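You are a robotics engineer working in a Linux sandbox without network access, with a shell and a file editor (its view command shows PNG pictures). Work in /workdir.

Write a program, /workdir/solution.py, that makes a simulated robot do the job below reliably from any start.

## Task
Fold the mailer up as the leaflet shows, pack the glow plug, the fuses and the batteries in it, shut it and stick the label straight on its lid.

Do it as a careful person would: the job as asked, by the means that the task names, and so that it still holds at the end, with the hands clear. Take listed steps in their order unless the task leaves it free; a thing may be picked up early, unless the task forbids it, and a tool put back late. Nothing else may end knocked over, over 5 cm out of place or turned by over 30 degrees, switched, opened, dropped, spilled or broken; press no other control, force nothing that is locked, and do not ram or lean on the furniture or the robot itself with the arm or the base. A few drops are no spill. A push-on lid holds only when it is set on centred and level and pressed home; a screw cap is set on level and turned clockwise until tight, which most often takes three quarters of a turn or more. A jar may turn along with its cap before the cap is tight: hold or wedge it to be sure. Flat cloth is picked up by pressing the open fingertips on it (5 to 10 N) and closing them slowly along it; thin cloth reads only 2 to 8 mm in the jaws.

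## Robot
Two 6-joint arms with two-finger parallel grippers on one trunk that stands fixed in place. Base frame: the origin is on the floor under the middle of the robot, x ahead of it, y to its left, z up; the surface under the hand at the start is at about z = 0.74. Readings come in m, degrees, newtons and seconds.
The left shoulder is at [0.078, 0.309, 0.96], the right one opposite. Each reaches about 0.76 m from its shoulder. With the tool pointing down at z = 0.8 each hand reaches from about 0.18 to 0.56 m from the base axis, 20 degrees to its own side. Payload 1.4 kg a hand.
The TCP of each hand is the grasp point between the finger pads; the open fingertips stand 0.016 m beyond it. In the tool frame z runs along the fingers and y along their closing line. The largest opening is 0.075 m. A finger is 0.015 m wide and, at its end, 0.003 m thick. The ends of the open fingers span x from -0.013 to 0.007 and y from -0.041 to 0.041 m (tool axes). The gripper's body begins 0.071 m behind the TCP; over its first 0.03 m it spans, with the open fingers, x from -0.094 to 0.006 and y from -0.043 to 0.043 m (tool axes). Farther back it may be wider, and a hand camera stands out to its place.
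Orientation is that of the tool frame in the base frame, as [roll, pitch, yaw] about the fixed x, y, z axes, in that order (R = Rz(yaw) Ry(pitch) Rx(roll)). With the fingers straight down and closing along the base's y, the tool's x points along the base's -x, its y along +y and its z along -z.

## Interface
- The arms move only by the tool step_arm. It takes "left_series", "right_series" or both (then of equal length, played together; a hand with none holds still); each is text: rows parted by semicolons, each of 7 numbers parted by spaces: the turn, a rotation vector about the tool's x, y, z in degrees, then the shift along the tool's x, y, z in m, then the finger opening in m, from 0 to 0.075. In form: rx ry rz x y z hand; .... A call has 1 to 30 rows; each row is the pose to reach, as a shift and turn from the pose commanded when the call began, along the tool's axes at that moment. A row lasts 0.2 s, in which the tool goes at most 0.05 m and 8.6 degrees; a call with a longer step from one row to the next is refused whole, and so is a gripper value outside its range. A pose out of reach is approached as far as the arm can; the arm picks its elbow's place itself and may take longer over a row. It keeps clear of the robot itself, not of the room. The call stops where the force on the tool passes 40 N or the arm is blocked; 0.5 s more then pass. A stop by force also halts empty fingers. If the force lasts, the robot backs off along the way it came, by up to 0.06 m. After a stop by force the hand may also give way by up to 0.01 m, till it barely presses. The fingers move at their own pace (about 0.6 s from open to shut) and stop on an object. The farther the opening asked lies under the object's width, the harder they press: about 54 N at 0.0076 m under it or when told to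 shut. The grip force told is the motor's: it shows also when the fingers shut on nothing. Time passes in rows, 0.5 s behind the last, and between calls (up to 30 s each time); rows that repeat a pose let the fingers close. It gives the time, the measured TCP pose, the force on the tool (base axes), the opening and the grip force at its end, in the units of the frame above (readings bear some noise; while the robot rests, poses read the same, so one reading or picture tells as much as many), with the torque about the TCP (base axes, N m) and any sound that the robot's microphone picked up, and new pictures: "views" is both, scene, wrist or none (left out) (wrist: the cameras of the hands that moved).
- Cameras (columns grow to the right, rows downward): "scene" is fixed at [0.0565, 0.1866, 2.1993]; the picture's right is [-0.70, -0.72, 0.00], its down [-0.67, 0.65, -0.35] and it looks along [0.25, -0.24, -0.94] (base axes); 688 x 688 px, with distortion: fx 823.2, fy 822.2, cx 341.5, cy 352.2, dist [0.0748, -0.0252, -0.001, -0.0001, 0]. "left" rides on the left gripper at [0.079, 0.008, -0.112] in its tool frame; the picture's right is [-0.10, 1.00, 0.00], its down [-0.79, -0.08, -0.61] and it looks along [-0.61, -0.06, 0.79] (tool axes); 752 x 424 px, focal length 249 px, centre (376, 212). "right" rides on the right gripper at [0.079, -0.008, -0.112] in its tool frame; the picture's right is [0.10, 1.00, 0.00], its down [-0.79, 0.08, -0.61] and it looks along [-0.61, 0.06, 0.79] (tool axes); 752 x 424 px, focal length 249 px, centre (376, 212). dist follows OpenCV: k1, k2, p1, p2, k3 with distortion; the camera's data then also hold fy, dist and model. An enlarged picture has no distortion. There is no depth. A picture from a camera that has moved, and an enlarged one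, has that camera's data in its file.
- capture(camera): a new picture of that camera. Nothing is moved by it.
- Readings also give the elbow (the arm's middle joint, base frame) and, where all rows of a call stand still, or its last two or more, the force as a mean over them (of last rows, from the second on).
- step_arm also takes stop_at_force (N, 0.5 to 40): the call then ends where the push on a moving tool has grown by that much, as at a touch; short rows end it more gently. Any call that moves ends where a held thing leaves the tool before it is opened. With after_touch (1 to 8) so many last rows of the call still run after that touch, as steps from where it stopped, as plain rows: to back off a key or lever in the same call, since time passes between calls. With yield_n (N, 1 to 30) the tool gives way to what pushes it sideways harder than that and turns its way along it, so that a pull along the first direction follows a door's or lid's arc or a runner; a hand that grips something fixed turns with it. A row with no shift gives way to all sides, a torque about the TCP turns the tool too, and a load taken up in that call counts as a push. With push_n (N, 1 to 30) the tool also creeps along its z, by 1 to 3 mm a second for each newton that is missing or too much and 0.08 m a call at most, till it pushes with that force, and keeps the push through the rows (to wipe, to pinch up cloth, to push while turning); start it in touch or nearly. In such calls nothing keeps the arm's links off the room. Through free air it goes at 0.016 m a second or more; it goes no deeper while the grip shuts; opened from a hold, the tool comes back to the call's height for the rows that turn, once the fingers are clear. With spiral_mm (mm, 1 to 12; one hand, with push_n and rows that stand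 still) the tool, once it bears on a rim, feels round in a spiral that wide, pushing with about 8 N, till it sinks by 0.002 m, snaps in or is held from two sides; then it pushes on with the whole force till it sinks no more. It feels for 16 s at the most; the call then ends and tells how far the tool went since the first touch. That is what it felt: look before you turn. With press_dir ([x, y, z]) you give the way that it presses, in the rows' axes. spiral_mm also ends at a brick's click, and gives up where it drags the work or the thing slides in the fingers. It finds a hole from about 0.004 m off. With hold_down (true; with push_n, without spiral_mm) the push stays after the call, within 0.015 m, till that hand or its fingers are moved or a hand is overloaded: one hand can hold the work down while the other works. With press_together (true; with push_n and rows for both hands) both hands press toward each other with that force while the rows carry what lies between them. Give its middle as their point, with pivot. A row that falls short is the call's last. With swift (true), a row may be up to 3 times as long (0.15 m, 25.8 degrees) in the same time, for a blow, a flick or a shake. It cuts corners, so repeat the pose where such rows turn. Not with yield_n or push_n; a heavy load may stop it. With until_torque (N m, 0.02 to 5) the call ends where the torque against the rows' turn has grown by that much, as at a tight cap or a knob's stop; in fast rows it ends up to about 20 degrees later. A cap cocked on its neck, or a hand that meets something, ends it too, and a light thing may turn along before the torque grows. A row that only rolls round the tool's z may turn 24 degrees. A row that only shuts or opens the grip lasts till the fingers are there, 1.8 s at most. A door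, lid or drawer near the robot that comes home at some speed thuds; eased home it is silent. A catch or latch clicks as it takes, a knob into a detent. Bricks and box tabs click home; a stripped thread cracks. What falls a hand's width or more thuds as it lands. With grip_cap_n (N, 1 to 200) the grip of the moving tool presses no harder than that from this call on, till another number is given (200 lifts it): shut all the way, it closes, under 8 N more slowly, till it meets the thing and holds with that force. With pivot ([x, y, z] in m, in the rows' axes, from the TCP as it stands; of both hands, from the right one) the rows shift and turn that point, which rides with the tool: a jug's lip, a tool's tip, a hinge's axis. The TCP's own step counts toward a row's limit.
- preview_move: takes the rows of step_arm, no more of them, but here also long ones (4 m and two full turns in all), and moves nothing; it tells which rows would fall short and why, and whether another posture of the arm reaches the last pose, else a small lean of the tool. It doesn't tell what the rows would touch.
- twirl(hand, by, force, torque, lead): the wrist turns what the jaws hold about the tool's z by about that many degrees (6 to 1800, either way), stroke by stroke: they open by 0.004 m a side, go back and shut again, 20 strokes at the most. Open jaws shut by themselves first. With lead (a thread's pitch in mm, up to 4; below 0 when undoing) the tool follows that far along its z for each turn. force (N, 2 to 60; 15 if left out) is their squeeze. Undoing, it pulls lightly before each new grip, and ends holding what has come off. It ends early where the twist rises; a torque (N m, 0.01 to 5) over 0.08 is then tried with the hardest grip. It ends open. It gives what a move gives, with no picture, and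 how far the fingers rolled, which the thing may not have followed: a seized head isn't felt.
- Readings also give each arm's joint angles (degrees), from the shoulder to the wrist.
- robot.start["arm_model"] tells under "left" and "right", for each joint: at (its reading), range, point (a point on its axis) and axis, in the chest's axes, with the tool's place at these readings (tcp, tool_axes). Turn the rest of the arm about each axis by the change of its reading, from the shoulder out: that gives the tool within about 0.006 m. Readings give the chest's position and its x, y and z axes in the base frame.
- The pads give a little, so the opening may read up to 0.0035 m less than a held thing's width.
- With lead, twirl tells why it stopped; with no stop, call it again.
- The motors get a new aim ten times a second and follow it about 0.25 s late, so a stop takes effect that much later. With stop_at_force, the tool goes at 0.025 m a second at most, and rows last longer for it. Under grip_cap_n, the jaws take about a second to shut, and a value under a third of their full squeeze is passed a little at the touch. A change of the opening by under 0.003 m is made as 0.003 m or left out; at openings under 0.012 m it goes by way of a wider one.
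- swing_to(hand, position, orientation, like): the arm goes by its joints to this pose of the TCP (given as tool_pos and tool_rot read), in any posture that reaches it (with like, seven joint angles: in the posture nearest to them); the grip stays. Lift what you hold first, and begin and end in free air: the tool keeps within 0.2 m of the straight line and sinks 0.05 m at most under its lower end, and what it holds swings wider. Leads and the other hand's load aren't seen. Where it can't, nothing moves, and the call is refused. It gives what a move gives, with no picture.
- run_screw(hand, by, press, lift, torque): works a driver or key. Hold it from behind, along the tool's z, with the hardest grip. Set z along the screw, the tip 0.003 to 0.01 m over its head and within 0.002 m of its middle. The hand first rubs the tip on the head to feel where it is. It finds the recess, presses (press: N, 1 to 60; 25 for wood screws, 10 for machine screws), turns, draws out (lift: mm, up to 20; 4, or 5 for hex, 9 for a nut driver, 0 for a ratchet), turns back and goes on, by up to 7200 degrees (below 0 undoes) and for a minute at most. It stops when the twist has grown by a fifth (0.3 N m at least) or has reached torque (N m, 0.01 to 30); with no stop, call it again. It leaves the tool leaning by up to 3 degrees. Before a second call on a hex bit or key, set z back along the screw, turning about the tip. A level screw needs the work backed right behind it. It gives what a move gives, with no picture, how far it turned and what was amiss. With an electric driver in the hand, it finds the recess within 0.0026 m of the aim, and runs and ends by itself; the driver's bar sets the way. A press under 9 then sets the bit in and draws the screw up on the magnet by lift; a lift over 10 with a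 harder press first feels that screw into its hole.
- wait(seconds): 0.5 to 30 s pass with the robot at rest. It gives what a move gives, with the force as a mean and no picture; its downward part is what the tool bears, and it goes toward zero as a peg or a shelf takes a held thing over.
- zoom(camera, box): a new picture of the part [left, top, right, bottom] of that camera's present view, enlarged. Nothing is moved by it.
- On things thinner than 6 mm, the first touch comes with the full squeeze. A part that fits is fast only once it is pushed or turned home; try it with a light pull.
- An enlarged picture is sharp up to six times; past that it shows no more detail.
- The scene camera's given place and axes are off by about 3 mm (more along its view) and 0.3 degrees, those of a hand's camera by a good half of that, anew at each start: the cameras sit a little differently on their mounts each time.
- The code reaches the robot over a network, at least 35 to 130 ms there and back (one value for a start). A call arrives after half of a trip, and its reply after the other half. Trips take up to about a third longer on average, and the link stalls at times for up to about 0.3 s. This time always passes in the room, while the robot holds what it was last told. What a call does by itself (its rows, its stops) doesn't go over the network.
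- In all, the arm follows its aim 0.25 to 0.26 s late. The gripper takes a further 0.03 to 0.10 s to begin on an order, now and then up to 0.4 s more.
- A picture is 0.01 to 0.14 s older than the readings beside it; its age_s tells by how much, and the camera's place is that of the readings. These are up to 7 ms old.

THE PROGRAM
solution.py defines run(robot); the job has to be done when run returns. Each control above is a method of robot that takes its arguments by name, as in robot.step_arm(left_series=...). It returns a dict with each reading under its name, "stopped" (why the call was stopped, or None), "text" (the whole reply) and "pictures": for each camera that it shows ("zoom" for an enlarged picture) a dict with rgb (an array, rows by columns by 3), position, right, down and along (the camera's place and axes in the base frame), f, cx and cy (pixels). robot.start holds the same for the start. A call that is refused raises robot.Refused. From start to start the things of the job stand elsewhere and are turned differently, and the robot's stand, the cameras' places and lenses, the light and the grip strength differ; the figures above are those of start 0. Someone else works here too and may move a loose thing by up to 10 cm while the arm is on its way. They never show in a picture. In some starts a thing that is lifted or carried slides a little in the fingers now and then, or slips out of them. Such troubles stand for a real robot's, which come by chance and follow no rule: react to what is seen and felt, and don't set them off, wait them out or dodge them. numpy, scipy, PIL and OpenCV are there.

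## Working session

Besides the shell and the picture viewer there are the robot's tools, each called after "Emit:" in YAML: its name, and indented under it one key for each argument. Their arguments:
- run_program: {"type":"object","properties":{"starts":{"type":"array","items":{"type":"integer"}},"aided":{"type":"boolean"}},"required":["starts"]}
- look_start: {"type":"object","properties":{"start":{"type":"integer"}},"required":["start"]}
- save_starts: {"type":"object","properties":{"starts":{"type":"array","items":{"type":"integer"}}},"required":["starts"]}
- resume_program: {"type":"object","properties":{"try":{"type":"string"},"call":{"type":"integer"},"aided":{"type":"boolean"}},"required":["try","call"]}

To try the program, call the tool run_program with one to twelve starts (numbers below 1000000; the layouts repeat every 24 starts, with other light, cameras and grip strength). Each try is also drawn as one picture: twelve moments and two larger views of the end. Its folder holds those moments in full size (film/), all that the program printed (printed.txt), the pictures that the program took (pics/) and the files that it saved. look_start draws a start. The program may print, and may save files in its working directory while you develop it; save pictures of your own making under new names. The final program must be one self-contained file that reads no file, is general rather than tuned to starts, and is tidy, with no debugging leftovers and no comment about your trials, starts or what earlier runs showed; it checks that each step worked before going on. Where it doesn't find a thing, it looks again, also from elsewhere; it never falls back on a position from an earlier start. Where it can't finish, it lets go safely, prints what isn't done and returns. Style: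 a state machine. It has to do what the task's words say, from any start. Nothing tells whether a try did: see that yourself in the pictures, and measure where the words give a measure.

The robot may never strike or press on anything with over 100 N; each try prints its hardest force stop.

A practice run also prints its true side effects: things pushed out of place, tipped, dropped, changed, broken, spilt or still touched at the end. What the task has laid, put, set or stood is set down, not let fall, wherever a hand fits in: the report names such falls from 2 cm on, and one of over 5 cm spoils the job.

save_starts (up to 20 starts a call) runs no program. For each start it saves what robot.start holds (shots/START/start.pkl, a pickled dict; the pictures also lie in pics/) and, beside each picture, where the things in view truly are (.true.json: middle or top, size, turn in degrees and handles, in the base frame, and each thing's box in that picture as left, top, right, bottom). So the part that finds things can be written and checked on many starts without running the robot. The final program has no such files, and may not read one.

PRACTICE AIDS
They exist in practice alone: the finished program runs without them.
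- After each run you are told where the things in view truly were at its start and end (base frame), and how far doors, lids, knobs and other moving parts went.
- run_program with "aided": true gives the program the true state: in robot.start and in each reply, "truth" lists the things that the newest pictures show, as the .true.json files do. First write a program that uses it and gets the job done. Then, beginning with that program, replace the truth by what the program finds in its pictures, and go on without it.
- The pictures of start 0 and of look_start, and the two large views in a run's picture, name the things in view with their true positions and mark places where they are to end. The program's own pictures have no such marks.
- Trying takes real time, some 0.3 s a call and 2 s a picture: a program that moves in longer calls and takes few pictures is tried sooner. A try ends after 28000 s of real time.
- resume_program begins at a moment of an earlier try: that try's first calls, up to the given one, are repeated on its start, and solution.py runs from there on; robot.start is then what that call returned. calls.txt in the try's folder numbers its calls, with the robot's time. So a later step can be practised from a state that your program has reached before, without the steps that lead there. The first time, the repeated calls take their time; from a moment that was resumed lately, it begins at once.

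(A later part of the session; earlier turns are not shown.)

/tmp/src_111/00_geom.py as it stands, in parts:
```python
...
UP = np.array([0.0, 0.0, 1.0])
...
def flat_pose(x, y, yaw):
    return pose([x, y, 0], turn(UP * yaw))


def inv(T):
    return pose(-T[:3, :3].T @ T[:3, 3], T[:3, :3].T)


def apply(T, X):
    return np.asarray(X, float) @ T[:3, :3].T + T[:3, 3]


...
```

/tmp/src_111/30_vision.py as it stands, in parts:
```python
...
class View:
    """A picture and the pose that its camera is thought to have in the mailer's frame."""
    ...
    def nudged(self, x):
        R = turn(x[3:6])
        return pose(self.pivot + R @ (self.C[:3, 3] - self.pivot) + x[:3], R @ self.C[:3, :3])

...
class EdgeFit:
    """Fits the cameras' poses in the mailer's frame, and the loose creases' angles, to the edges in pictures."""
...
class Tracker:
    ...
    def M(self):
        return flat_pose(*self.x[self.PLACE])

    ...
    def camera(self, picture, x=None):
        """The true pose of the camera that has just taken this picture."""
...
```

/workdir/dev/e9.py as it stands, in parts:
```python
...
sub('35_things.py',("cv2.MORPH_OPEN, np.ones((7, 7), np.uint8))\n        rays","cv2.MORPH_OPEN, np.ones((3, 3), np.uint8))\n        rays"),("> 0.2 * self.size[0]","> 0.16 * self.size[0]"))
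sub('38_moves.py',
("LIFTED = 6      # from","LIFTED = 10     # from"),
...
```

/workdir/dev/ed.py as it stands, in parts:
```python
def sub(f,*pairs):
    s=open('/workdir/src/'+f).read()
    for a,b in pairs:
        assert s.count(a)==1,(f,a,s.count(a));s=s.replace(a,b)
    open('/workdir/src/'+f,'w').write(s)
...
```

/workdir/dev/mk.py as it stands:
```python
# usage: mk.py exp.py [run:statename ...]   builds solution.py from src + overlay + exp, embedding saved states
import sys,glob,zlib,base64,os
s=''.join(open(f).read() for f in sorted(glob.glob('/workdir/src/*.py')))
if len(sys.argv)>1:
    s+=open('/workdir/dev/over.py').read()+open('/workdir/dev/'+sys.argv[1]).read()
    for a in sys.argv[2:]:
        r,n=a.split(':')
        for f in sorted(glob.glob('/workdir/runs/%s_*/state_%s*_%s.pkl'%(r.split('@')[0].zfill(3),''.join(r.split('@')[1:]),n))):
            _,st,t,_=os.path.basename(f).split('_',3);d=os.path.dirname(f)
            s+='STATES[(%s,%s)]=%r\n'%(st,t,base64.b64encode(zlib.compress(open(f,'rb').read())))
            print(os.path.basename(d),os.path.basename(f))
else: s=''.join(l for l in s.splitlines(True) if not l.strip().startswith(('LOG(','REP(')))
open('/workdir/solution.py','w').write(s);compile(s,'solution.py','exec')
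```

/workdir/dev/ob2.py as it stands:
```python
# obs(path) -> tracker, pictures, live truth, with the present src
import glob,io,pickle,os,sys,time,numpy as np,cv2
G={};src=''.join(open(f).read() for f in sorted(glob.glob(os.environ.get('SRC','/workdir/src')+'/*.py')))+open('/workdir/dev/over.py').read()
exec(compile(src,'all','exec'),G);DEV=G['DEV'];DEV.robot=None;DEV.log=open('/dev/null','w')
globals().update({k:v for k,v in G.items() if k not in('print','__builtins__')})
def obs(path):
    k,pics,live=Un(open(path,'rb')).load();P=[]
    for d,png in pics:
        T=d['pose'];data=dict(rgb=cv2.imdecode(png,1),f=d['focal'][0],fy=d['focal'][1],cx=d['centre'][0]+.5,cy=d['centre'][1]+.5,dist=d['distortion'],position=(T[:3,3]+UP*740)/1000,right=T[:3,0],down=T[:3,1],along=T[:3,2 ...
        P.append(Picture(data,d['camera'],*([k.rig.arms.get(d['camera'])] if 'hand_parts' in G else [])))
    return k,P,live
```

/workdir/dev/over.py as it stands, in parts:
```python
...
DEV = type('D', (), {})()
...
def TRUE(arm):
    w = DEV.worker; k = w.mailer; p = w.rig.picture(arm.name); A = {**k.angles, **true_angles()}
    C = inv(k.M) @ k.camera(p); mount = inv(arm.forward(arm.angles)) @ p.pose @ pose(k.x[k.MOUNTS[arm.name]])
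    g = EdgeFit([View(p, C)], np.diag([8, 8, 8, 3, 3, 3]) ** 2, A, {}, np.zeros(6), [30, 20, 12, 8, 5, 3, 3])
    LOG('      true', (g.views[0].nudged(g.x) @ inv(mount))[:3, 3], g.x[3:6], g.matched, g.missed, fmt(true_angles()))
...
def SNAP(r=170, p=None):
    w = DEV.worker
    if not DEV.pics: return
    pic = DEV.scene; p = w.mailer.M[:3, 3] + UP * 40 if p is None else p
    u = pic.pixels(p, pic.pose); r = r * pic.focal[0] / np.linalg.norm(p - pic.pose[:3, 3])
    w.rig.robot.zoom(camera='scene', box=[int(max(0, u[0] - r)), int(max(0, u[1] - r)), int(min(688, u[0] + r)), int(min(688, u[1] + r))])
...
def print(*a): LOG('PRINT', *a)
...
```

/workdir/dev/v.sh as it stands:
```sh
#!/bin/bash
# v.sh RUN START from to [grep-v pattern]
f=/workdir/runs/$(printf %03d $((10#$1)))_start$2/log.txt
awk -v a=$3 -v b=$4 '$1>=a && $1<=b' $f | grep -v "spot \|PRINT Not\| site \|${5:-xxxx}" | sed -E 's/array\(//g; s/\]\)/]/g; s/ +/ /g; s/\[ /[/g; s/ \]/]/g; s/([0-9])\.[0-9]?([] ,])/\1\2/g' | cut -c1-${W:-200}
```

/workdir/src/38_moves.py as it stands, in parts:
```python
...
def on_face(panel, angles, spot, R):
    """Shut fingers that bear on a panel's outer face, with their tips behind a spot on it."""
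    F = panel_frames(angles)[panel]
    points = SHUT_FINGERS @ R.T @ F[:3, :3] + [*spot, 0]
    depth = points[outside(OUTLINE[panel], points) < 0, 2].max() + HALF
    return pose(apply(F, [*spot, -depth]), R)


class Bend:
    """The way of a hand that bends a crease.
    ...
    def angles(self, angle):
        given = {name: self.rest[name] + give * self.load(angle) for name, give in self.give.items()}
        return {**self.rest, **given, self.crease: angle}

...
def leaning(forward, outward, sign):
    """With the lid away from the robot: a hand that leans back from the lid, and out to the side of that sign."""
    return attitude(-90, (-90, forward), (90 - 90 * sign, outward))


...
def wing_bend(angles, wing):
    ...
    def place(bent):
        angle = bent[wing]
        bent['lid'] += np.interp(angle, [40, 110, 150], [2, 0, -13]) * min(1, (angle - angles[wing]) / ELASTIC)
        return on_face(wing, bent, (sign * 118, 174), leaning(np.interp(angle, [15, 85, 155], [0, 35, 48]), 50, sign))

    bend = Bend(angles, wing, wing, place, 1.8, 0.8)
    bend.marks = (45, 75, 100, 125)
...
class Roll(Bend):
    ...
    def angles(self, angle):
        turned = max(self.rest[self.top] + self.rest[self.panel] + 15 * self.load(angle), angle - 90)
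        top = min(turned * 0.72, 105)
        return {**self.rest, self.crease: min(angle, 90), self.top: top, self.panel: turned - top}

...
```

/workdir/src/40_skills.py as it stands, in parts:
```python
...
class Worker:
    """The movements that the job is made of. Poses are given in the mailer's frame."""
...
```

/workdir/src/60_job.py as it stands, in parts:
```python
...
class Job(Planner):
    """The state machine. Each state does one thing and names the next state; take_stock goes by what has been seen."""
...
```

```bash
cd /workdir && sed -n '/^class View/,/^class EdgeFit/p' src/30_vision.py | head -30; cat > dev/t43.py <<'E'
import sys; sys.path.insert(0,'dev')
from ob2 import *
import builtins; print=builtins.print
np.set_printoptions(precision=1,suppress=True)
for run,n in [(a.split(':')[0],int(a.split(':')[1])) for a in sys.argv[1:]]:
    k,P,live=obs('runs/%s/obs/%03d.pkl'%(run,n))
    print(run,n,'prior off',k.x[9:15],'mount',k.x[15:18])
    fit,x,PP=k.fit(P)
    print('  post off',x[9:15],'mount',x[15:18],'place',x[24:27],{a:round(b) for a,b in fit.angles.items() if a in fit.loose and 'ear' not in a}, 'm',fit.matched,fit.missed)
    arm=k.rig.arms['right']
    print('  joints',arm.angles)
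    for p in P:
        C=inv(flat_pose(*x[24:27]))@k.camera(p,x)
        v=View(p,C)
        for sp in ([15,15,15,3,3,3],):
            f=EdgeFit([v],np.diag(sp)**2,fit.angles,{a:6 for a in fit.loose},np.zeros(6),[12,8,5,3,3,3,3])
            C2=v.nudged(f.x)
            spot=np.array([110,45,118.])
            print('   ',p.camera,'free fit',f.x[:6],'sd',np.sqrt(f.covariance.diagonal()[:6]),'spot shift',apply(C2@inv(C),spot)-spot,f.matched,f.missed,{a:round(b) for a,b in f.angles.items() if a in('lid','right wing','flap')})
E
python3 dev/t43.py 112_start122:75 112_start122:79 112_start122:83
```

```text
class View:
    """A picture and the pose that its camera is thought to have in the mailer's frame."""

    def __init__(self, picture, C):
        self.picture, self.C = picture, C
        self.pivot = np.zeros(3) if picture.camera == 'scene' else C[:3, 3] + 150 * C[:3, 2]

    def nudged(self, x):
        R = turn(x[3:6])
        return pose(self.pivot + R @ (self.C[:3, 3] - self.pivot) + x[:3], R @ self.C[:3, :3])

    def nudge_to(self, C):
        D = C @ inv(self.C)
        return np.r_[apply(D, self.pivot) - self.pivot, turn_of(D[:3, :3])]


class EdgeFit:
112_start122 75 prior off [-0.7  0.4 -0.8  3.   1.9  1. ] mount [1.  1.4 0.6]
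  post off [-0.9  0.7 -1.   2.9  1.8  0.9] mount [0.9 1.4 0.7] place [420.5  -5.9 -89.6] {'lid': -3, 'flap': 29} m 261 46
  joints [ 0.3 54.9 55.2 68.5 38.7 -2.5]
    left free fit [-1.1 -1.   0.8 -0.7  0.5 -0.2] sd [0.4 0.3 0.7 0.4 0.2 0.2] spot shift [-0.2 -0.6 -1.6] 137 21 {'lid': -1, 'flap': 29, 'right wing': 0}
    right free fit [-2.3  0.1  0.2 -0.1 -1.2 -0.1] sd [1.7 2.2 1.9 1.  0.4 0.2] spot shift [-1.6  0.2 -0.9] 153 27 {'lid': -2, 'flap': 30, 'right wing': 0}
112_start122 79 prior off [-1.3 -0.8 -0.2  3.1  2.4  1.3] mount [1.  1.4 0.6]
  post off [-1.1 -0.7 -0.1  3.5  2.8  1.5] mount [1.  1.4 0.6] place [427.4   1.9 -86.2] {'lid': 3, 'flap': 26, 'right wing': 42} m 314 37
  joints [ 1.  34.8 92.4 35.  38.5  7.5]
    left free fit [-0.2 -0.   0.4 -0.2  0.2 -0.1] sd [0.4 0.3 0.8 0.4 0.2 0.2] spot shift [ 0.3 -0.  -0.4] 139 19 {'lid': 3, 'flap': 26, 'right wing': 44}
    right free fit [ 0.7  1.7 -0.9 -0.6  0.5  0.2] sd [1.3 2.1 1.4 1.  0.3 0.3] spot shift [ 0.3  1.1 -0.4] 171 17 {'lid': 2, 'flap': 26, 'right wing': 41}
112_start122 83 prior off [-1.  -0.3 -0.3  3.2  2.1  1.5] mount [1.1 1.4 0.7]
  post off [-1.4  0.1 -0.3  3.   2.   1.2] mount [1.1 1.4 0.7] place [431.1   2.2 -85.7] {'lid': -3, 'flap': 29, 'right wing': 33} m 261 33
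  joints [ 1.1 43.1 76.3 48.7 38.4  2.6]
    left free fit [-0.4 -0.1  0.9 -0.3  0.2 -0.2] sd [0.5 0.3 0.8 0.5 0.2 0.3] spot shift [ 0.1 -0.2 -0.2] 119 20 {'lid': -1, 'flap': 29, 'right wing': 33}
    right free fit [ 0.8  0.1  0.4 -0.5 -0.  -0.7] sd [1.  2.3 1.4 1.  0.3 0.3] spot shift [0.7 0.6 0.5] 136 20 {'lid': -4, 'flap': 29, 'right wing': 33}
```

```bash
cd /workdir && cat dev/x10.py dev/x21.py dev/x20.py; grep -n "def dev_snap" -A12 dev/over.py; grep -n "def REP" -A16 dev/over.py; ls runs/112_start122/state_* | tail -12
```

```text
_step=Job.step
def step(self,state):
    n=DEV.n;t=time.time();A=dict(self.angles);new=_step(self,state)
    if DEV.n>n or getattr(DEV,'dry',0) and state!='take_stock' and time.time()-t>1:
        DEV.states=getattr(DEV,'states',0)+1;M=self.mailer.M;T=true_angles()
        LOG('--',state,*(['>',new] if new!='take_stock' else []),'|',*['%s=%.0f%s'%(short(k),v,'(%.0f)'%T[k] if k in T else '') for k,v in self.angles.items() if abs(v-A[k])>3 or abs(v-T.get(k,v))>6],'@%.0f,%.0f,%.0f'%(M[0,3],M[1,3],bearing(M[:3,0])),*([true_place()] if T else []),'c%d'%(DEV.n+DEV.snap))
        if not getattr(DEV,'dry',0):
            if DEV.snap: SNAP(230)
            SAVE('%s%d'%(new,DEV.n))
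    return 'done' if new in DEV.stop else new
Job.step=step;DEV.stop=();DEV.snap=True
def experiment(robot):
    w,name=begin(robot,Job)
    if name: Job.survey=lambda self:name.rstrip('0123456789').replace('done','take_stock')
    w.run()
_make=Job.make
def make(self,move):
    _make(self,move);return 'done'
Job.make=make
_step=Job.step
def step(self,state):
    n=DEV.n;t=time.time();A=dict(self.angles);new=_step(self,state)
    if DEV.n>n or getattr(DEV,'dry',0) and state!='take_stock' and time.time()-t>1:
        DEV.states=getattr(DEV,'states',0)+1;M=self.mailer.M;T=true_angles()
        LOG('--',state,*(['>',new] if new!='take_stock' else []),'|',*['%s=%.0f%s'%(short(k),v,'(%.0f)'%T[k] if k in T else '') for k,v in self.angles.items() if abs(v-A[k])>3 or abs(v-T.get(k,v))>6],'@%.0f,%.0f,%.0f'%(M[0,3],M[1,3],bearing(M[:3,0])),*([true_place()] if T else []),'c%d'%(DEV.n+DEV.snap))
        if not getattr(DEV,'dry',0):
            if DEV.snap: SNAP(230)
            SAVE('%s%d'%(new,DEV.n))
    return 'done' if new in DEV.stop else new
Job.step=step;DEV.stop=();DEV.snap=True
def experiment(robot):
    w,name=begin(robot,Job)
    if name: Job.survey=lambda self:name.rstrip('0123456789').replace('done','take_stock')
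    w.run()
DEV.snaps=1
_step=Job.step
def step(self,state):
    n=DEV.n;t=time.time();A=dict(self.angles);new=_step(self,state)
    if DEV.n>n or getattr(DEV,'dry',0) and state!='take_stock' and time.time()-t>1:
        DEV.states=getattr(DEV,'states',0)+1;M=self.mailer.M;T=true_angles()
        LOG('--',state,*(['>',new] if new!='take_stock' else []),'|',*['%s=%.0f%s'%(short(k),v,'(%.0f)'%T[k] if k in T else '') for k,v in self.angles.items() if abs(v-A[k])>3 or abs(v-T.get(k,v))>6],'@%.0f,%.0f,%.0f'%(M[0,3],M[1,3],bearing(M[:3,0])),*([true_place()] if T else []),'c%d'%(DEV.n+DEV.snap))
        if not getattr(DEV,'dry',0):
            if DEV.snap: SNAP(230)
            SAVE('%s%d'%(new,DEV.n))
    return 'done' if new in DEV.stop else new
Job.step=step;DEV.stop=();DEV.snap=True
def experiment(robot):
    w,name=begin(robot,Job)
    if name: Job.survey=lambda self:name.rstrip('0123456789').replace('done','take_stock')
    w.run()
_astride=Worker.astride
def astride(self,*a):
    p=_astride(self,*a)
    if getattr(DEV,"tracing",0): DEV.trace=(0,1)
    return p
Worker.astride=astride
_shut=Job.shut_lid
def shut_lid(self):
    _shut(self);return 'done'
Job.shut_lid=shut_lid
69:def dev_snap(tag):
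70-    w = DEV.worker; t = DEV.live.get('label')
71-    if getattr(DEV, 'snaps', 0): w.rig.picture('right'); SNAP(110, w.label.T[:3, 3]); t = DEV.live.get('label')
72-    return tag, apply(inv(w.label.T), w.right.true_pose()[:3, 3]), w.right.width, None if t is None else (np.array(t['centre']) * 1000, t['yaw'], t['tilt'])
73-def SNAP(r=170, p=None):
74-    w = DEV.worker
75-    if not DEV.pics: return
76-    pic = DEV.scene; p = w.mailer.M[:3, 3] + UP * 40 if p is None else p
77-    u = pic.pixels(p, pic.pose); r = r * pic.focal[0] / np.linalg.norm(p - pic.pose[:3, 3])
78-    w.rig.robot.zoom(camera='scene', box=[int(max(0, u[0] - r)), int(max(0, u[1] - r)), int(min(688, u[0] + r)), int(min(688, u[1] + r))])
79-_observe = Tracker.observe
80-def observe(self, *pictures):
81-    if not getattr(DEV, 'dry', 0):
53:def REP(tag, *arms):
54-    w = DEV.worker; o = []
55-    for a in arms:
56-        o += [a.name[0], w.where(a)[:3, 3], 'aim', (inv(w.mailer.M) @ a.forward(a.aim))[:3, 3], 'F', w.mailer.M[:3, :3].T @ a.felt] + (['w', a.width] if a.width > 1 else [])
57-    LOG(tag, *o, '|', fmt(true_angles()), true_place())
58-def TRUE(arm):
59-    w = DEV.worker; k = w.mailer; p = w.rig.picture(arm.name); A = {**k.angles, **true_angles()}
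60-    C = inv(k.M) @ k.camera(p); mount = inv(arm.forward(arm.angles)) @ p.pose @ pose(k.x[k.MOUNTS[arm.name]])
61-    g = EdgeFit([View(p, C)], np.diag([8, 8, 8, 3, 3, 3]) ** 2, A, {}, np.zeros(6), [30, 20, 12, 8, 5, 3, 3])
62-    LOG('      true', (g.views[0].nudged(g.x) @ inv(mount))[:3, 3], g.x[3:6], g.matched, g.missed, fmt(true_angles()))
63-def TC(*names):
64-    m = DEV.live.get('mailer') or DEV.truth['mailer']; M = flat_pose(m['centre'][0] * 1000, m['centre'][1] * 1000, m['yaw'])
65-    for n in names:
66-        t = DEV.live.get(n); c = None if t is None else np.array(t['centre']) * 1000 - UP * 740
67-        LOG('  truly', n, *([] if t is None else [c, 'in mailer', apply(inv(M), c), wrap(t['yaw'] - m['yaw']), 'tilt', t['tilt']]))
68-def who(): return '/'.join([f.name for f in traceback.extract_stack() if f.name in dir(Job)][2:])
69-def dev_snap(tag):
runs/112_start122/state_122_6548_take_stock451.pkl
runs/112_start122/state_122_6885_take_stock474.pkl
runs/112_start122/state_122_708_take_stock52.pkl
runs/112_start122/state_122_7200_take_stock494.pkl
runs/112_start122/state_122_7515_take_stock513.pkl
runs/112_start122/state_122_75_lay_plan8.pkl
runs/112_start122/state_122_7827_take_stock533.pkl
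runs/112_start122/state_122_8154_take_stock554.pkl
runs/112_start122/state_122_8472_take_stock575.pkl
runs/112_start122/state_122_8828_take_stock597.pkl
runs/112_start122/state_122_9561_take_stock641.pkl
runs/112_start122/state_122_9853_take_stock658.pkl
```

```bash
cd /workdir && cp dev/x9.py dev/x23.py && cat >> dev/x23.py <<'E'
_REP=REP
def REP(tag,*arms):
    _REP(tag,*arms)
    if 'stroke' in tag: TRUE(arms[0]); SNAP(130,DEV.worker.mailer.M[:3,3]+UP*110)
_touch=Worker.touch
def touch(self,move):
    _touch(self,move); TRUE(self.hand[move.sign]); SNAP(130,self.mailer.M[:3,3]+UP*110)
Worker.touch=touch
_fw=Job.fold_wings
def fold_wings(self):
    s=_fw(self);return 'done' if s=='take_stock' else s
Job.fold_wings=fold_wings
E
python3 dev/mk.py x23.py 112@122:take_stock906
```

```text
112_start122 state_122_13206_take_stock906.pkl
```

Emit:
resume_program:
  try: "112_start122"
  call: 906
  aided: true

```text
start 122: the program ran to its end; ended at 1388 s after 60 calls; force stops 0; side effects: none; picture: runs/117_start122/film.png
truly, at the start (base frame, m): mailer middle [0.394, -0.058, 0.741], turned 161.0 degrees; glow plug middle [0.403, 0.253, 0.749], turned 15.0 degrees; mailer inside top [0.393, -0.062, 0.743], turned 161.0 degrees; fuses middle [0.613, 0.18, 0.748], turned -26.0 degrees; batteries middle [0.492, 0.097, 0.748], turned 112.0 degrees; label middle [0.308, -0.466, 0.815], turned -89.0 degrees; mailer lid middle [0.338, -0.218, 0.741], turned to -0.0 degrees (shut 90.0, open 0.0); mailer back wall middle [0.366, -0.139, 0.741], turned to -0.0 degrees (shut 90.0, open 0.0); mailer tuck flap middle [0.311, -0.294, 0.741], turned to -0.0 degrees (shut 90.0, open 0.0); mailer right lid wing middle [0.24, -0.185, 0.741], turned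 to 0.0 degrees (shut 90.0, open 0.0); mailer left lid wing middle [0.435, -0.253, 0.741], turned to 0.0 degrees (shut 90.0, open 0.0); mailer right back ear middle [0.258, -0.1, 0.741], turned to 0.0 degrees (shut 90.0, open 0.0); mailer left back ear middle [0.474, -0.176, 0.741], turned to 0.0 degrees (shut 90.0, open 0.0); mailer right outer wall middle [0.278, -0.018, 0.741], turned to -0.0 degrees (shut 90.0, open 0.0); mailer left outer wall middle [0.51, -0.099, 0.741], turned to -0.0 degrees (shut 90.0, open 0.0); mailer right wall top middle [0.248, -0.007, 0.741], turned to 0.0 degrees (shut 90.0, open 0.0)
truly, at the end (base frame, m): mailer middle [0.42, 0.003, 0.741], turned -88.0 degrees; glow plug middle [0.398, -0.004, 0.752], turned -85.0 degrees; mailer inside top [0.424, 0.003, 0.743], turned -88.0 degrees; fuses middle [0.44, 0.035, 0.751], turned 1.0 degrees; batteries middle [0.442, -0.023, 0.751], turned -178.0 degrees; label middle [0.308, -0.466, 0.815], turned -89.0 degrees; label feeder middle [0.349, -0.465, 0.777], turned -89.0 degrees; mailer left lid wing middle [0.476, 0.108, 0.855], turned to 0.4 degrees (shut 90.0, open 0.0); mailer left wall top middle [0.418, 0.093, 0.8], turned to 80.6 degrees (shut 90.0, open 0.0); mailer right wall top middle [0.423, -0.087, 0.8], turned to 80.1 degrees (shut 90.0, open 0.0); mailer left front ear middle [0.386, 0.092, 0.769], turned to 89.5 degrees (shut 90.0, open 0.0); mailer right lid wing middle [0.462, -0.073, 0.856], turned to 102.1 degrees (shut 90.0, open 0.0); mailer right outer wall middle [0.423, -0.091, 0.771], turned to 89.6 degrees (shut 90.0, open 0.0); mailer left outer wall middle [0.417, 0.096, 0.771], turned to 89.6 degrees (shut 90.0, open 0.0); mailer right inner wall middle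 [0.423, -0.084, 0.772], turned to 99.1 degrees (shut 90.0, open 0.0); mailer left inner wall middle [0.418, 0.089, 0.772], turned to 98.6 degrees (shut 90.0, open 0.0)
truly, parts that move: mailer lid turns from 90 (shut) to 0 (open) degrees: -0 at the start, -8.3 to 12.6 on the way, -1.4 at the end; mailer back wall turns from 90 (shut) to 0 (open) degrees: -0 at the start, -0 to 132.6 on the way, 89.2 at the end; mailer tuck flap turns from 90 (shut) to 0 (open) degrees: -0 at the start, -0 to 64.5 on the way, 28.4 at the end; mailer right lid wing turns from 90 (shut) to 0 (open) degrees: 0 at the start, 0 to 172 on the way, 102.1 at the end; mailer left lid wing turns from 90 (shut) to 0 (open) degrees: 0 at the start, 0 to 0.4 on the way, 0.4 at the end; mailer right back ear turns from 90 (shut) to 0 (open) degrees: 0 at the start, 0 to 146.3 on the way, 89.5 at the end; mailer left back ear turns from 90 (shut) to 0 (open) degrees: 0 at the start, 0 to 144.5 on the way, 89.5 at the end; mailer right outer wall turns from 90 (shut) to 0 (open) degrees: -0 at the start, -0.1 to 90.5 on the way, 89.6 at the end
```

```bash
cd /workdir && W=170 dev/v.sh 117 122 0 2000 | sed -E 's/(fr|ba|R[BF]|L[BF]|[RL]ou|[RL]to|[RL]in)=-?[0-9]+(\([0-9]*\))? ?//g'; ls runs/117_start122/pics | grep png | tr '\n' ' '
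```

```text
1321 resumed (122, 13206) take_stock906
1330 see74 lr ok 498/53 d1,2,0 
1337 pinched l [-37 -56 32] aim [-40 -56 32] F [-1 -2 0] w 2 | @420,3,-88 t0
1343 see75 lr ok 260/38 d-0,-0,0 
1346 touch right wing [-1 -4 -6] F [1 6 -0]
1347 true [118 63 111] [-0 -0 -0] 161 22 
1349 stroke 49/45 off 5 push 1 out 0 r [110 36 124] aim [112 37 119] F [0 4 0] | Rwi=19 @420,3,-88 t1
1352 true [107 45 120] [-1 -0 -1] 91 93 Rwi=15 
1353 stroke 67/75 off 2 push 1 out 0 r [102 28 121] aim [97 25 119] F [3 3 -0] | Rwi=41 @420,3,-88 t1
1356 true [101 40 117] [-1 -1 -1] 95 73 Rwi=38 
1357 stroke 97/100 off 4 push 2 out 0 r [83 26 121] aim [80 22 120] F [2 4 -1] | Rwi=89 @420,3,-88 t0
1358 true [87 36 120] [-4 0 -0] 102 43 Rwi=89 
1360 stroke 123/125 off 10 push 2 out 0 r [57 25 121] aim [63 33 122] F [3 -3 1] | li=-3 Rwi=124 @420,3,-88 t0
1361 true [58 22 121] [0 -0 -1] 106 32 li=-3 Rwi=125 
1361 !card -0 row 3 r:right wing 4
1363 stroke 164/168 off 2 push 2 out -0 r [48 59 118] aim [47 61 119] F [2 -6 2] | li=-8 fl=28 Rwi=169 @420,3,-88 t0
1364 true [48 52 119] [2 -0 0] 127 16 li=-8 fl=28 Rwi=171 
1364 !card -0 row 0 r:right wing 1
1366 stroke 166/168 off 1 push 3 out -0 r [48 61 119] aim [47 61 119] F [1 -3 1] | li=-8 fl=28 Rwi=172 @420,3,-88 t0
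1367 true [49 52 119] [2 0 0] 123 16 li=-8 fl=28 Rwi=172 
1371 dwell r [48 61 119] aim [47 61 119] F [2 -3 2] | li=-8 fl=28 Rwi=172 @420,3,-88 t0
1371 !card 0 row 0 r:right wing 8
1378 see76 lr ok 382/48 d1,-2,-1 Rwi=103(102) 
1385 see77 lr ok 758/64 d3,-1,0 
1385 -- fold_wings > done | Rwi=101(102) @424,-8,-90 @420,3,-88 t0 c966
1000_right.png 1001_zoom.png 1004_right.png 1005_zoom.png 1008_right.png 1009_zoom.png 1012_right.png 1013_zoom.png 1016_right.png 1017_zoom.png 1024_left.png 1025_right.png 1028_left.png 1029_right.png 1030_zoom.png 969_zoom.png 977_left.png 978_right.png 986_left.png 987_right.png 990_right.png 991_zoom.png 995_right.png 996_zoom.png 
```

```bash
cd /workdir && python3 - <<'E'
from PIL import Image
d='runs/117_start122/pics/'
o=Image.new('RGB',(1600,800))
for i,(a,b) in enumerate([(990,991),(995,996),(1000,1001),(1004,1005)]):
    o.paste(Image.open(d+'%d_right.png'%a).crop((276,60,496,280)).resize((400,400),Image.LANCZOS),(i*400,0))
    o.paste(Image.open(d+'%d_zoom.png'%b).resize((400,400),Image.LANCZOS),(i*400,400))
o.save('dev/a.png')
E
```

```text
(no output)
```

View /workdir/dev/a.png

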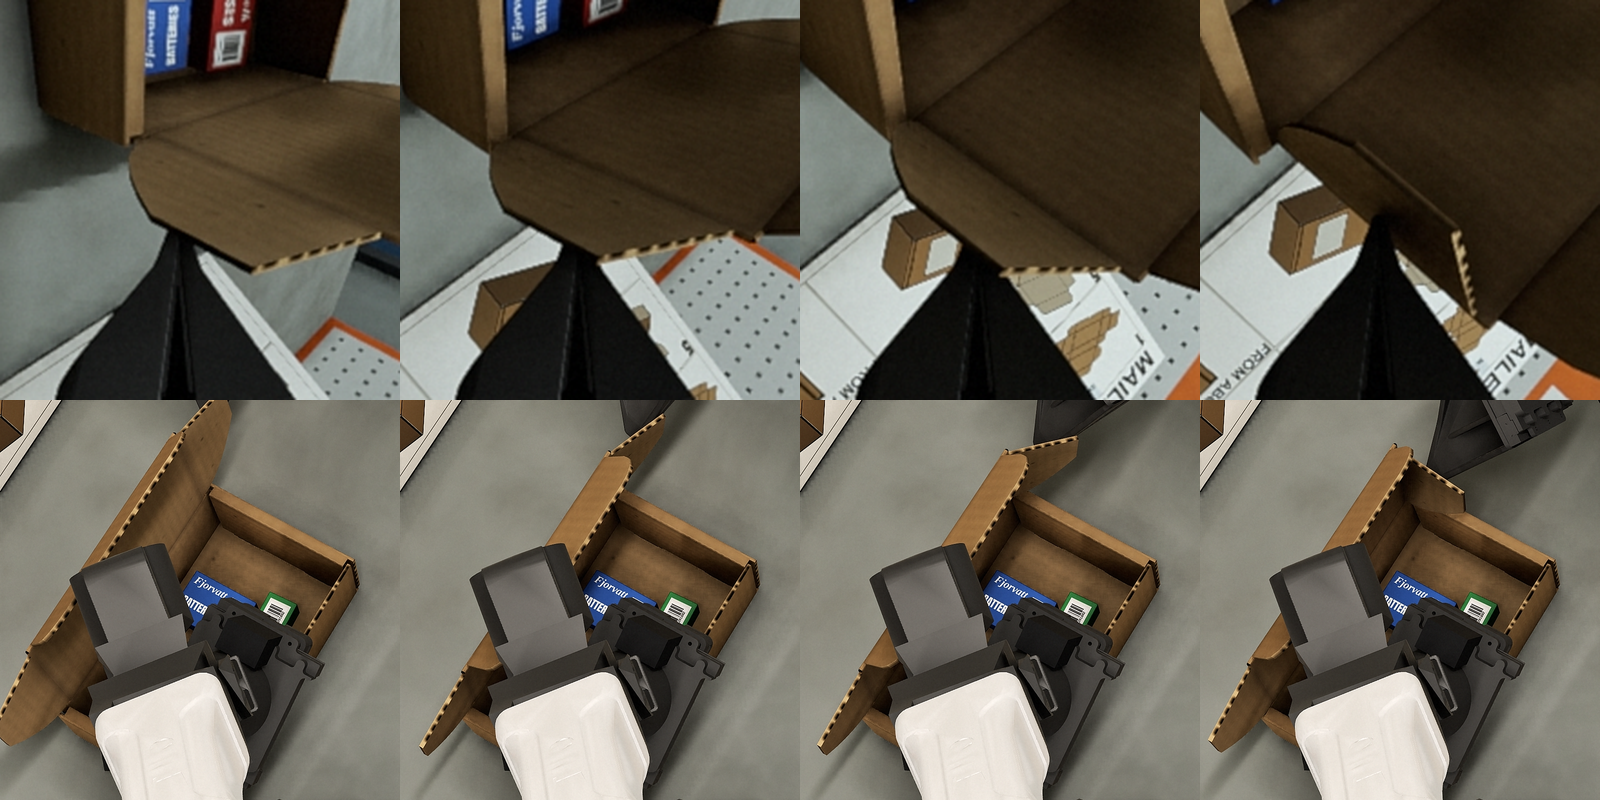

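```bash
cd /workdir && python3 dev/mk.py x23.py 112@122:take_stock942
```

```text
112_start122 state_122_13731_take_stock942.pkl
```

Emit:
resume_program:
  try: "112_start122"
  call: 942
  aided: true

```text
start 122: the program ran to its end; ended at 1438 s after 52 calls; force stops 0; side effects: none; picture: runs/118_start122/film.png
truly, at the start (base frame, m): mailer middle [0.394, -0.058, 0.741], turned 161.0 degrees; glow plug middle [0.403, 0.253, 0.749], turned 15.0 degrees; mailer inside top [0.393, -0.062, 0.743], turned 161.0 degrees; fuses middle [0.613, 0.18, 0.748], turned -26.0 degrees; batteries middle [0.492, 0.097, 0.748], turned 112.0 degrees; label middle [0.308, -0.466, 0.815], turned -89.0 degrees; mailer lid middle [0.338, -0.218, 0.741], turned to -0.0 degrees (shut 90.0, open 0.0); mailer back wall middle [0.366, -0.139, 0.741], turned to -0.0 degrees (shut 90.0, open 0.0); mailer tuck flap middle [0.311, -0.294, 0.741], turned to -0.0 degrees (shut 90.0, open 0.0); mailer right lid wing middle [0.24, -0.185, 0.741], turned to 0.0 degrees (shut 90.0, open 0.0); mailer left lid wing middle [0.435, -0.253, 0.741], turned to 0.0 degrees (shut 90.0, open 0.0); mailer right back ear middle [0.258, -0.1, 0.741], turned to 0.0 degrees (shut 90.0, open 0.0); mailer left back ear middle [0.474, -0.176, 0.741], turned to 0.0 degrees (shut 90.0, open 0.0); mailer right outer wall middle [0.278, -0.018, 0.741], turned to -0.0 degrees (shut 90.0, open 0.0); mailer left outer wall middle [0.51, -0.099, 0.741], turned to -0.0 degrees (shut 90.0, open 0.0); mailer right wall top middle [0.248, -0.007, 0.741], turned to 0.0 degrees (shut 90.0, open 0.0)
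truly, at the end (base frame, m): mailer middle [0.43, 0.014, 0.741], turned -83.0 degrees; glow plug middle [0.408, 0.005, 0.752], turned -80.0 degrees; mailer inside top [0.434, 0.014, 0.743], turned -83.0 degrees; fuses middle [0.447, 0.048, 0.751], turned 6.0 degrees; batteries middle [0.453, -0.01, 0.751], turned -173.0 degrees; label middle [0.308, -0.466, 0.815], turned -89.0 degrees; label feeder middle [0.349, -0.465, 0.777], turned -89.0 degrees; mailer left lid wing middle [0.476, 0.123, 0.855], turned to 0.4 degrees (shut 90.0, open 0.0); mailer left wall top middle [0.42, 0.104, 0.8], turned to 80.6 degrees (shut 90.0, open 0.0); mailer right lid wing middle [0.488, -0.08, 0.856], turned to 33.6 degrees (shut 90.0, open 0.0); mailer left front ear middle [0.388, 0.1, 0.769], turned to 89.5 degrees (shut 90.0, open 0.0); mailer right wall top middle [0.44, -0.076, 0.8], turned to 80.1 degrees (shut 90.0, open 0.0); mailer right front ear middle [0.409, -0.079, 0.769], turned to 89.5 degrees (shut 90.0, open 0.0); mailer left outer wall middle [0.419, 0.107, 0.771], turned to 89.6 degrees (shut 90.0, open 0.0); mailer left inner wall middle [0.42, 0.1, 0.772], turned to 98.6 degrees (shut 90.0, open 0.0); mailer right outer wall middle [0.44, -0.079, 0.771], turned to 89.6 degrees (shut 90.0, open 0.0)
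truly, parts that move: mailer lid turns from 90 (shut) to 0 (open) degrees: -0 at the start, -4.4 to 13.7 on the way, -4.4 at the end; mailer back wall turns from 90 (shut) to 0 (open) degrees: -0 at the start, -0 to 91.3 on the way, 89.1 at the end; mailer tuck flap turns from 90 (shut) to 0 (open) degrees: -0 at the start, -0 to 28.4 on the way, 28.4 at the end; mailer right lid wing turns from 90 (shut) to 0 (open) degrees: 0 at the start, 0 to 78 on the way, 33.6 at the end; mailer left lid wing turns from 90 (shut) to 0 (open) degrees: 0 at the start, 0 to 0.4 on the way, 0.4 at the end; mailer right back ear turns from 90 (shut) to 0 (open) degrees: 0 at the start, 0 to 89.6 on the way, 89.5 at the end; mailer left back ear turns from 90 (shut) to 0 (open) degrees: 0 at the start, 0 to 89.5 on the way, 89.5 at the end; mailer right outer wall turns from 90 (shut) to 0 (open) degrees: -0 at the start, -0 to 89.9 on the way, 89.6 at the end
```

```bash
cd /workdir && W=170 dev/v.sh 118 122 0 2000 | sed -E 's/(fr|ba|R[BF]|L[BF]|[RL]ou|[RL]to|[RL]in)=-?[0-9]+(\([0-9]*\))? ?//g' | head -16; python3 - <<'E'
from PIL import Image
import glob,re
d='/workdir/runs/118_start122/pics/'
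f=sorted(glob.glob(d+'*.png'),key=lambda p:int(re.findall(r'(\d+)_',p)[-1]))
pairs=[(a,b) for a,b in zip(f,f[1:]) if a.endswith('right.png') and b.endswith('zoom.png')][:4]
o=Image.new('RGB',(1400,700))
for i,(a,b) in enumerate(pairs):
    o.paste(Image.open(a).crop((276,60,496,280)).resize((350,350),Image.LANCZOS),(i*350,0))
    o.paste(Image.open(b).resize((350,350),Image.LANCZOS),(i*350,350))
o.save('/workdir/dev/a.png')
E
```

```text
1375 resumed (122, 13731) take_stock942
1384 see78 lr ok 533/66 d-0,2,0 
1392 pinched l [-38 -55 33] aim [-40 -56 32] F [-1 1 1] w 2 | @430,14,-84 t0
1398 see79 lr ok 328/39 d-2,2,-1 
1402 touch right wing [-2 -4 -3] F [1 3 -1]
1403 true [111 27 112] [-0 -0 -0] 162 18 Rwi=50 
1405 stroke 89/75 off 17 push 1 out 0 r [89 0 109] aim [97 18 115] F [-0 2 -2] | Rwi=43 @430,14,-84 t0
1407 true [88 5 112] [0 -0 0] 185 40 Rwi=41 
1409 stroke 101/100 off 2 push 0 out -1 r [79 14 116] aim [80 16 116] F [-0 3 -2] | Rwi=40 @430,14,-84 t0
1410 true [79 13 118] [1 -0 -0] 157 25 Rwi=40 
1411 stroke 125/125 off 4 push 0 out -1 r [66 28 121] aim [63 26 119] F [0 -2 0] | Rwi=35 @430,14,-84 t0
1412 true [64 25 122] [-1 0 -1] 105 19 Rwi=34 
1412 !card -0 row 2 r:right wing 4
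1414 stroke 169/168 off 5 push 0 out -0 r [50 57 123] aim [47 54 119] F [3 -3 2] | li=-4 fl=28 Rwi=24 @430,14,-84 t0
1415 true [49 51 121] [1 0 -0] 130 16 li=-4 fl=28 Rwi=23 
1419 dwell r [50 58 123] aim [47 54 119] F [1 -3 2] | li=-4 fl=28 Rwi=23 @430,14,-83 t0
```

View /workdir/dev/a.png

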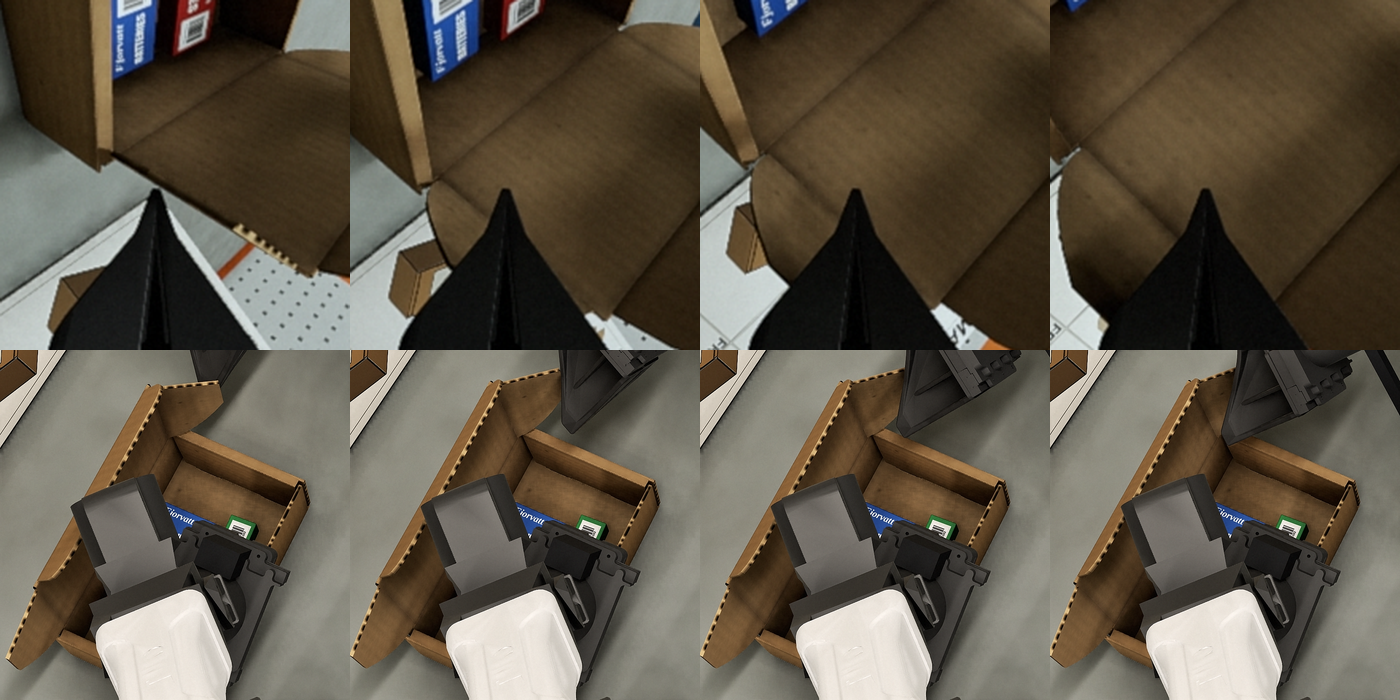

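```bash
cd /workdir && python3 - <<'E'
import sys; sys.path.insert(0,'dev')
from ed import *
sub('38_moves.py',("""        return on_face(wing, bent, (sign * 118, 174), leaning(np.interp(angle, [15, 85, 155], [0, 35, 48]), 50, sign))

    bend = Bend(angles, wing, wing, place, 1.8, 0.8)""","""        spot = sign * np.interp(angle, [60, 130], [110, 118]), np.interp(angle, [15, 75], [154, 172])     # low at first, or the lid gives way
        return on_face(wing, bent, spot, leaning(np.interp(angle, [15, 85, 155], [0, 35, 48]), 50, sign))

    bend = Bend(angles, wing, wing, place, 2.3, 0.8)"""))
E
cp dev/x9.py dev/x24.py; cat >> dev/x24.py <<'E'
Job.fold_flap=lambda self:'done'
E
python3 dev/mk.py x24.py 112@122:take_stock906; sed -n '/def route/,/def pinch/p' src/40_skills.py
```

```text
112_start122 state_122_13206_take_stock906.pkl
    def route(self, arm, T, height=80, alone=True):
        """A path that rises to a height and goes on to a pose of the base frame, by a detour where it must."""
        other = self.other(arm).body(self.other(arm).true_pose())

        def room(poses):
            hands = [apart(arm.body(step), other) - 14 for step in poses if alone]
            return min([self.clearance(arm, poses)] + hands)

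        start = self.up(arm, height).pose
        enough = min(22, room([start, T]) - 3)
        detours = [(0, 0, 0), (0, 0, 70), (-70, 0, 30), (-110, 0, 90), (-40, 0, 150), (0, 90 * arm.side, 20), self.way([0, -110, 0])]
        hub = pose([330, 260 * arm.side, 150], blend(start, T, 0.5)[:3, :3])
        ways = [(start, shifted(start, a), *via, shifted(T, b), T) for a in detours for b in detours for via in ([], [hub])]
        paths = []
        for way in sorted(ways, key=lambda way: sum(gap(*leg)[0] for leg in zip(way, way[1:]))):
            path = self.up(arm, height).grip(0)
            first = len(path.rows) - 1
            if all(max(gap(start, step)) <= 1 or arm.posture(step) is not None for step in way):
                for step in way:
                    if max(gap(path.pose, step)) > 1.5:
                        path.swing(step)
                paths.append((room([arm.forward(row[0]) for row in path.rows[first:]]), path))
                if paths[-1][0] >= enough:
                    break
        LOG(*['   !route', arm.name, max(p[0] for p in paths), enough, start[:3, 3], T[:3, 3], who()]) if paths and max(p[0] for p in paths) < enough else 0
        if not paths:
            raise OutOfReach(arm)
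        return max(paths, key=lambda entry: entry[0])[1]

    def go(self, *goals, height=80, **options):
        """Takes hands to poses of the base frame. One waits for the other as long as it takes to keep them apart."""
        paths = [self.route(arm, T, height, len(goals) == 1) for arm, T in goals]
        if len(paths) == 2:
            tracks = [[path.arm.body(path.arm.forward(row[0])) for row in path.rows] for path in paths]

            def merit(delay):
                n = max(map(len, tracks)) + abs(delay)
                rows = [np.clip(np.arange(n) - max(0, way * delay), 0, len(track) - 1) for track, way in zip(tracks, (1, -1))]
                return min(45, *[apart(tracks[0][i], tracks[1][j]) for i, j in zip(*rows)]) - abs(delay) / 10

            delay = max((0, 4, -4, 9, -9, len(tracks[1]), -len(tracks[0])), key=merit)
            paths[delay < 0].rows[:0] = paths[delay < 0].rows[:1] * abs(delay)
        self.rig.play(*paths, **options)
        self.rig.rest()
        for arm, T in goals:
            if arm.slack or gap(arm.true_pose(), T)[0] > 12:
                LOG('RESYNC', arm.name, arm.slack, (arm.true_pose() - T)[:3, 3])
                self.rig.swing_to(arm, arm.aim - arm.offset)

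    def park(self, *arms, beyond=()):
        """Takes hands out to their own sides, beyond the mailer and these poses, from where their cameras overlook it."""
        y = np.clip([T[1, 3] for T in (self.mailer.M, *beyond)], -130, 160)
        self.go(*[(arm, pose([300, arm.side * (305 + max(arm.side * y)), 190], attitude(165 * arm.side, (150 * arm.side, 12)))) for arm in arms])

    def look(self):
        """Checks the mailer's place and creases with the hands' cameras."""
        if not self.mailer.observe(*map(self.rig.picture, HANDS)):
            raise Trouble('the mailer is not to be seen')

    def review(self, *creases):
        """Looks at the whole mailer from both sides, with an open mind about these creases."""
        self.park(self.left, self.right)
        self.mailer.expect({name: self.angles[name] for name in creases}, UNSURE)
        self.look()

    def approach(self, height, *goals, **options):
        """Takes hands to this height above their places and looks; again if the mailer has been moved."""
        for _ in range(3):
            before = self.mailer.M
            self.go(*[(arm, self.at(raised(T, height))) for arm, T in goals], height=max(height, 80), **options)
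            self.look()
            if max(gap(before, self.mailer.M)) < 15:
                return
        raise Trouble('the mailer does not lie still')

    def hold(self, arm, T, force, against=NO_FORCE):
        """A hand comes down on the card and presses."""
        T = self.at(T)
        against = self.way(against)
        path = Path(arm).grip(0).to(shifted(T, UP * 12), rows=3).dwell().to(T, -UP * 2, rows=2).dwell()
        self.rig.play(path.to(T, (against - UP * force) / 2, rows=2))
        if abs(arm.true_pose()[2, 3] - T[2, 3]) > 14:
            raise Trouble('the %s hand did not come down on the card' % arm.name)
        excess = np.clip(arm.felt[2] - force / 2, -4, 10)
        self.rig.play(Path(arm).to(T, against - UP * (force - excess), rows=2))
        REP('hold', arm)

    def pinch(self, arm, T, depth=45, force=30):
```

Emit:
resume_program:
  try: "112_start122"
  call: 906
  aided: true

```text
start 122: the program ran to its end; ended at 1582 s after 177 calls; force stops 0; side effects: none; picture: runs/119_start122/film.png
truly, at the start (base frame, m): mailer middle [0.394, -0.058, 0.741], turned 161.0 degrees; glow plug middle [0.403, 0.253, 0.749], turned 15.0 degrees; mailer inside top [0.393, -0.062, 0.743], turned 161.0 degrees; fuses middle [0.613, 0.18, 0.748], turned -26.0 degrees; batteries middle [0.492, 0.097, 0.748], turned 112.0 degrees; label middle [0.308, -0.466, 0.815], turned -89.0 degrees; mailer lid middle [0.338, -0.218, 0.741], turned to -0.0 degrees (shut 90.0, open 0.0); mailer back wall middle [0.366, -0.139, 0.741], turned to -0.0 degrees (shut 90.0, open 0.0); mailer tuck flap middle [0.311, -0.294, 0.741], turned to -0.0 degrees (shut 90.0, open 0.0); mailer right lid wing middle [0.24, -0.185, 0.741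], turned to 0.0 degrees (shut 90.0, open 0.0); mailer left lid wing middle [0.435, -0.253, 0.741], turned to 0.0 degrees (shut 90.0, open 0.0); mailer right back ear middle [0.258, -0.1, 0.741], turned to 0.0 degrees (shut 90.0, open 0.0); mailer left back ear middle [0.474, -0.176, 0.741], turned to 0.0 degrees (shut 90.0, open 0.0); mailer right outer wall middle [0.278, -0.018, 0.741], turned to -0.0 degrees (shut 90.0, open 0.0); mailer left outer wall middle [0.51, -0.099, 0.741], turned to -0.0 degrees (shut 90.0, open 0.0); mailer right wall top middle [0.248, -0.007, 0.741], turned to 0.0 degrees (shut 90.0, open 0.0)
truly, at the end (base frame, m): mailer middle [0.44, 0.008, 0.741], turned -88.0 degrees; glow plug middle [0.417, 0.001, 0.752], turned -84.0 degrees; mailer inside top [0.444, 0.008, 0.743], turned -88.0 degrees; fuses middle [0.459, 0.041, 0.751], turned 1.0 degrees; batteries middle [0.462, -0.018, 0.751], turned -177.0 degrees; label middle [0.308, -0.466, 0.815], turned -89.0 degrees; label feeder middle [0.349, -0.465, 0.777], turned -89.0 degrees; mailer right wall top middle [0.444, -0.082, 0.8], turned to 80.2 degrees (shut 90.0, open 0.0); mailer left wall top middle [0.436, 0.098, 0.8], turned to 80.7 degrees (shut 90.0, open 0.0); mailer left front ear middle [0.405, 0.097, 0.769], turned to 89.5 degrees (shut 90.0, open 0.0); mailer right outer wall middle [0.444, -0.085, 0.771], turned to 89.6 degrees (shut 90.0, open 0.0); mailer left lid wing middle [0.489, 0.092, 0.859], turned to 91.8 degrees (shut 90.0, open 0.0); mailer left outer wall middle [0.436, 0.101, 0.771], turned to 89.6 degrees (shut 90.0, open 0.0); mailer right lid wing middle [0.496, -0.068, 0.859], turned to 98.6 degrees (shut 90.0, open 0.0); mailer right inner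 wall middle [0.444, -0.078, 0.772], turned to 99.0 degrees (shut 90.0, open 0.0); mailer left inner wall middle [0.436, 0.094, 0.772], turned to 98.5 degrees (shut 90.0, open 0.0)
truly, parts that move: mailer lid turns from 90 (shut) to 0 (open) degrees: -0 at the start, -32.6 to 0.8 on the way, -15.1 at the end; mailer back wall turns from 90 (shut) to 0 (open) degrees: -0 at the start, -0 to 91.2 on the way, 89.1 at the end; mailer tuck flap turns from 90 (shut) to 0 (open) degrees: -0 at the start, -0 to 28.9 on the way, 28.8 at the end; mailer right lid wing turns from 90 (shut) to 0 (open) degrees: 0 at the start, 0 to 168.9 on the way, 98.6 at the end; mailer left lid wing turns from 90 (shut) to 0 (open) degrees: 0 at the start, 0 to 160.2 on the way, 91.8 at the end; mailer right back ear turns from 90 (shut) to 0 (open) degrees: 0 at the start, 0 to 89.5 on the way, 89.5 at the end; mailer left back ear turns from 90 (shut) to 0 (open) degrees: 0 at the start, 0 to 89.5 on the way, 89.5 at the end; mailer right outer wall turns from 90 (shut) to 0 (open) degrees: -0 at the start, -0 to 89.6 on the way, 89.6 at the end
```

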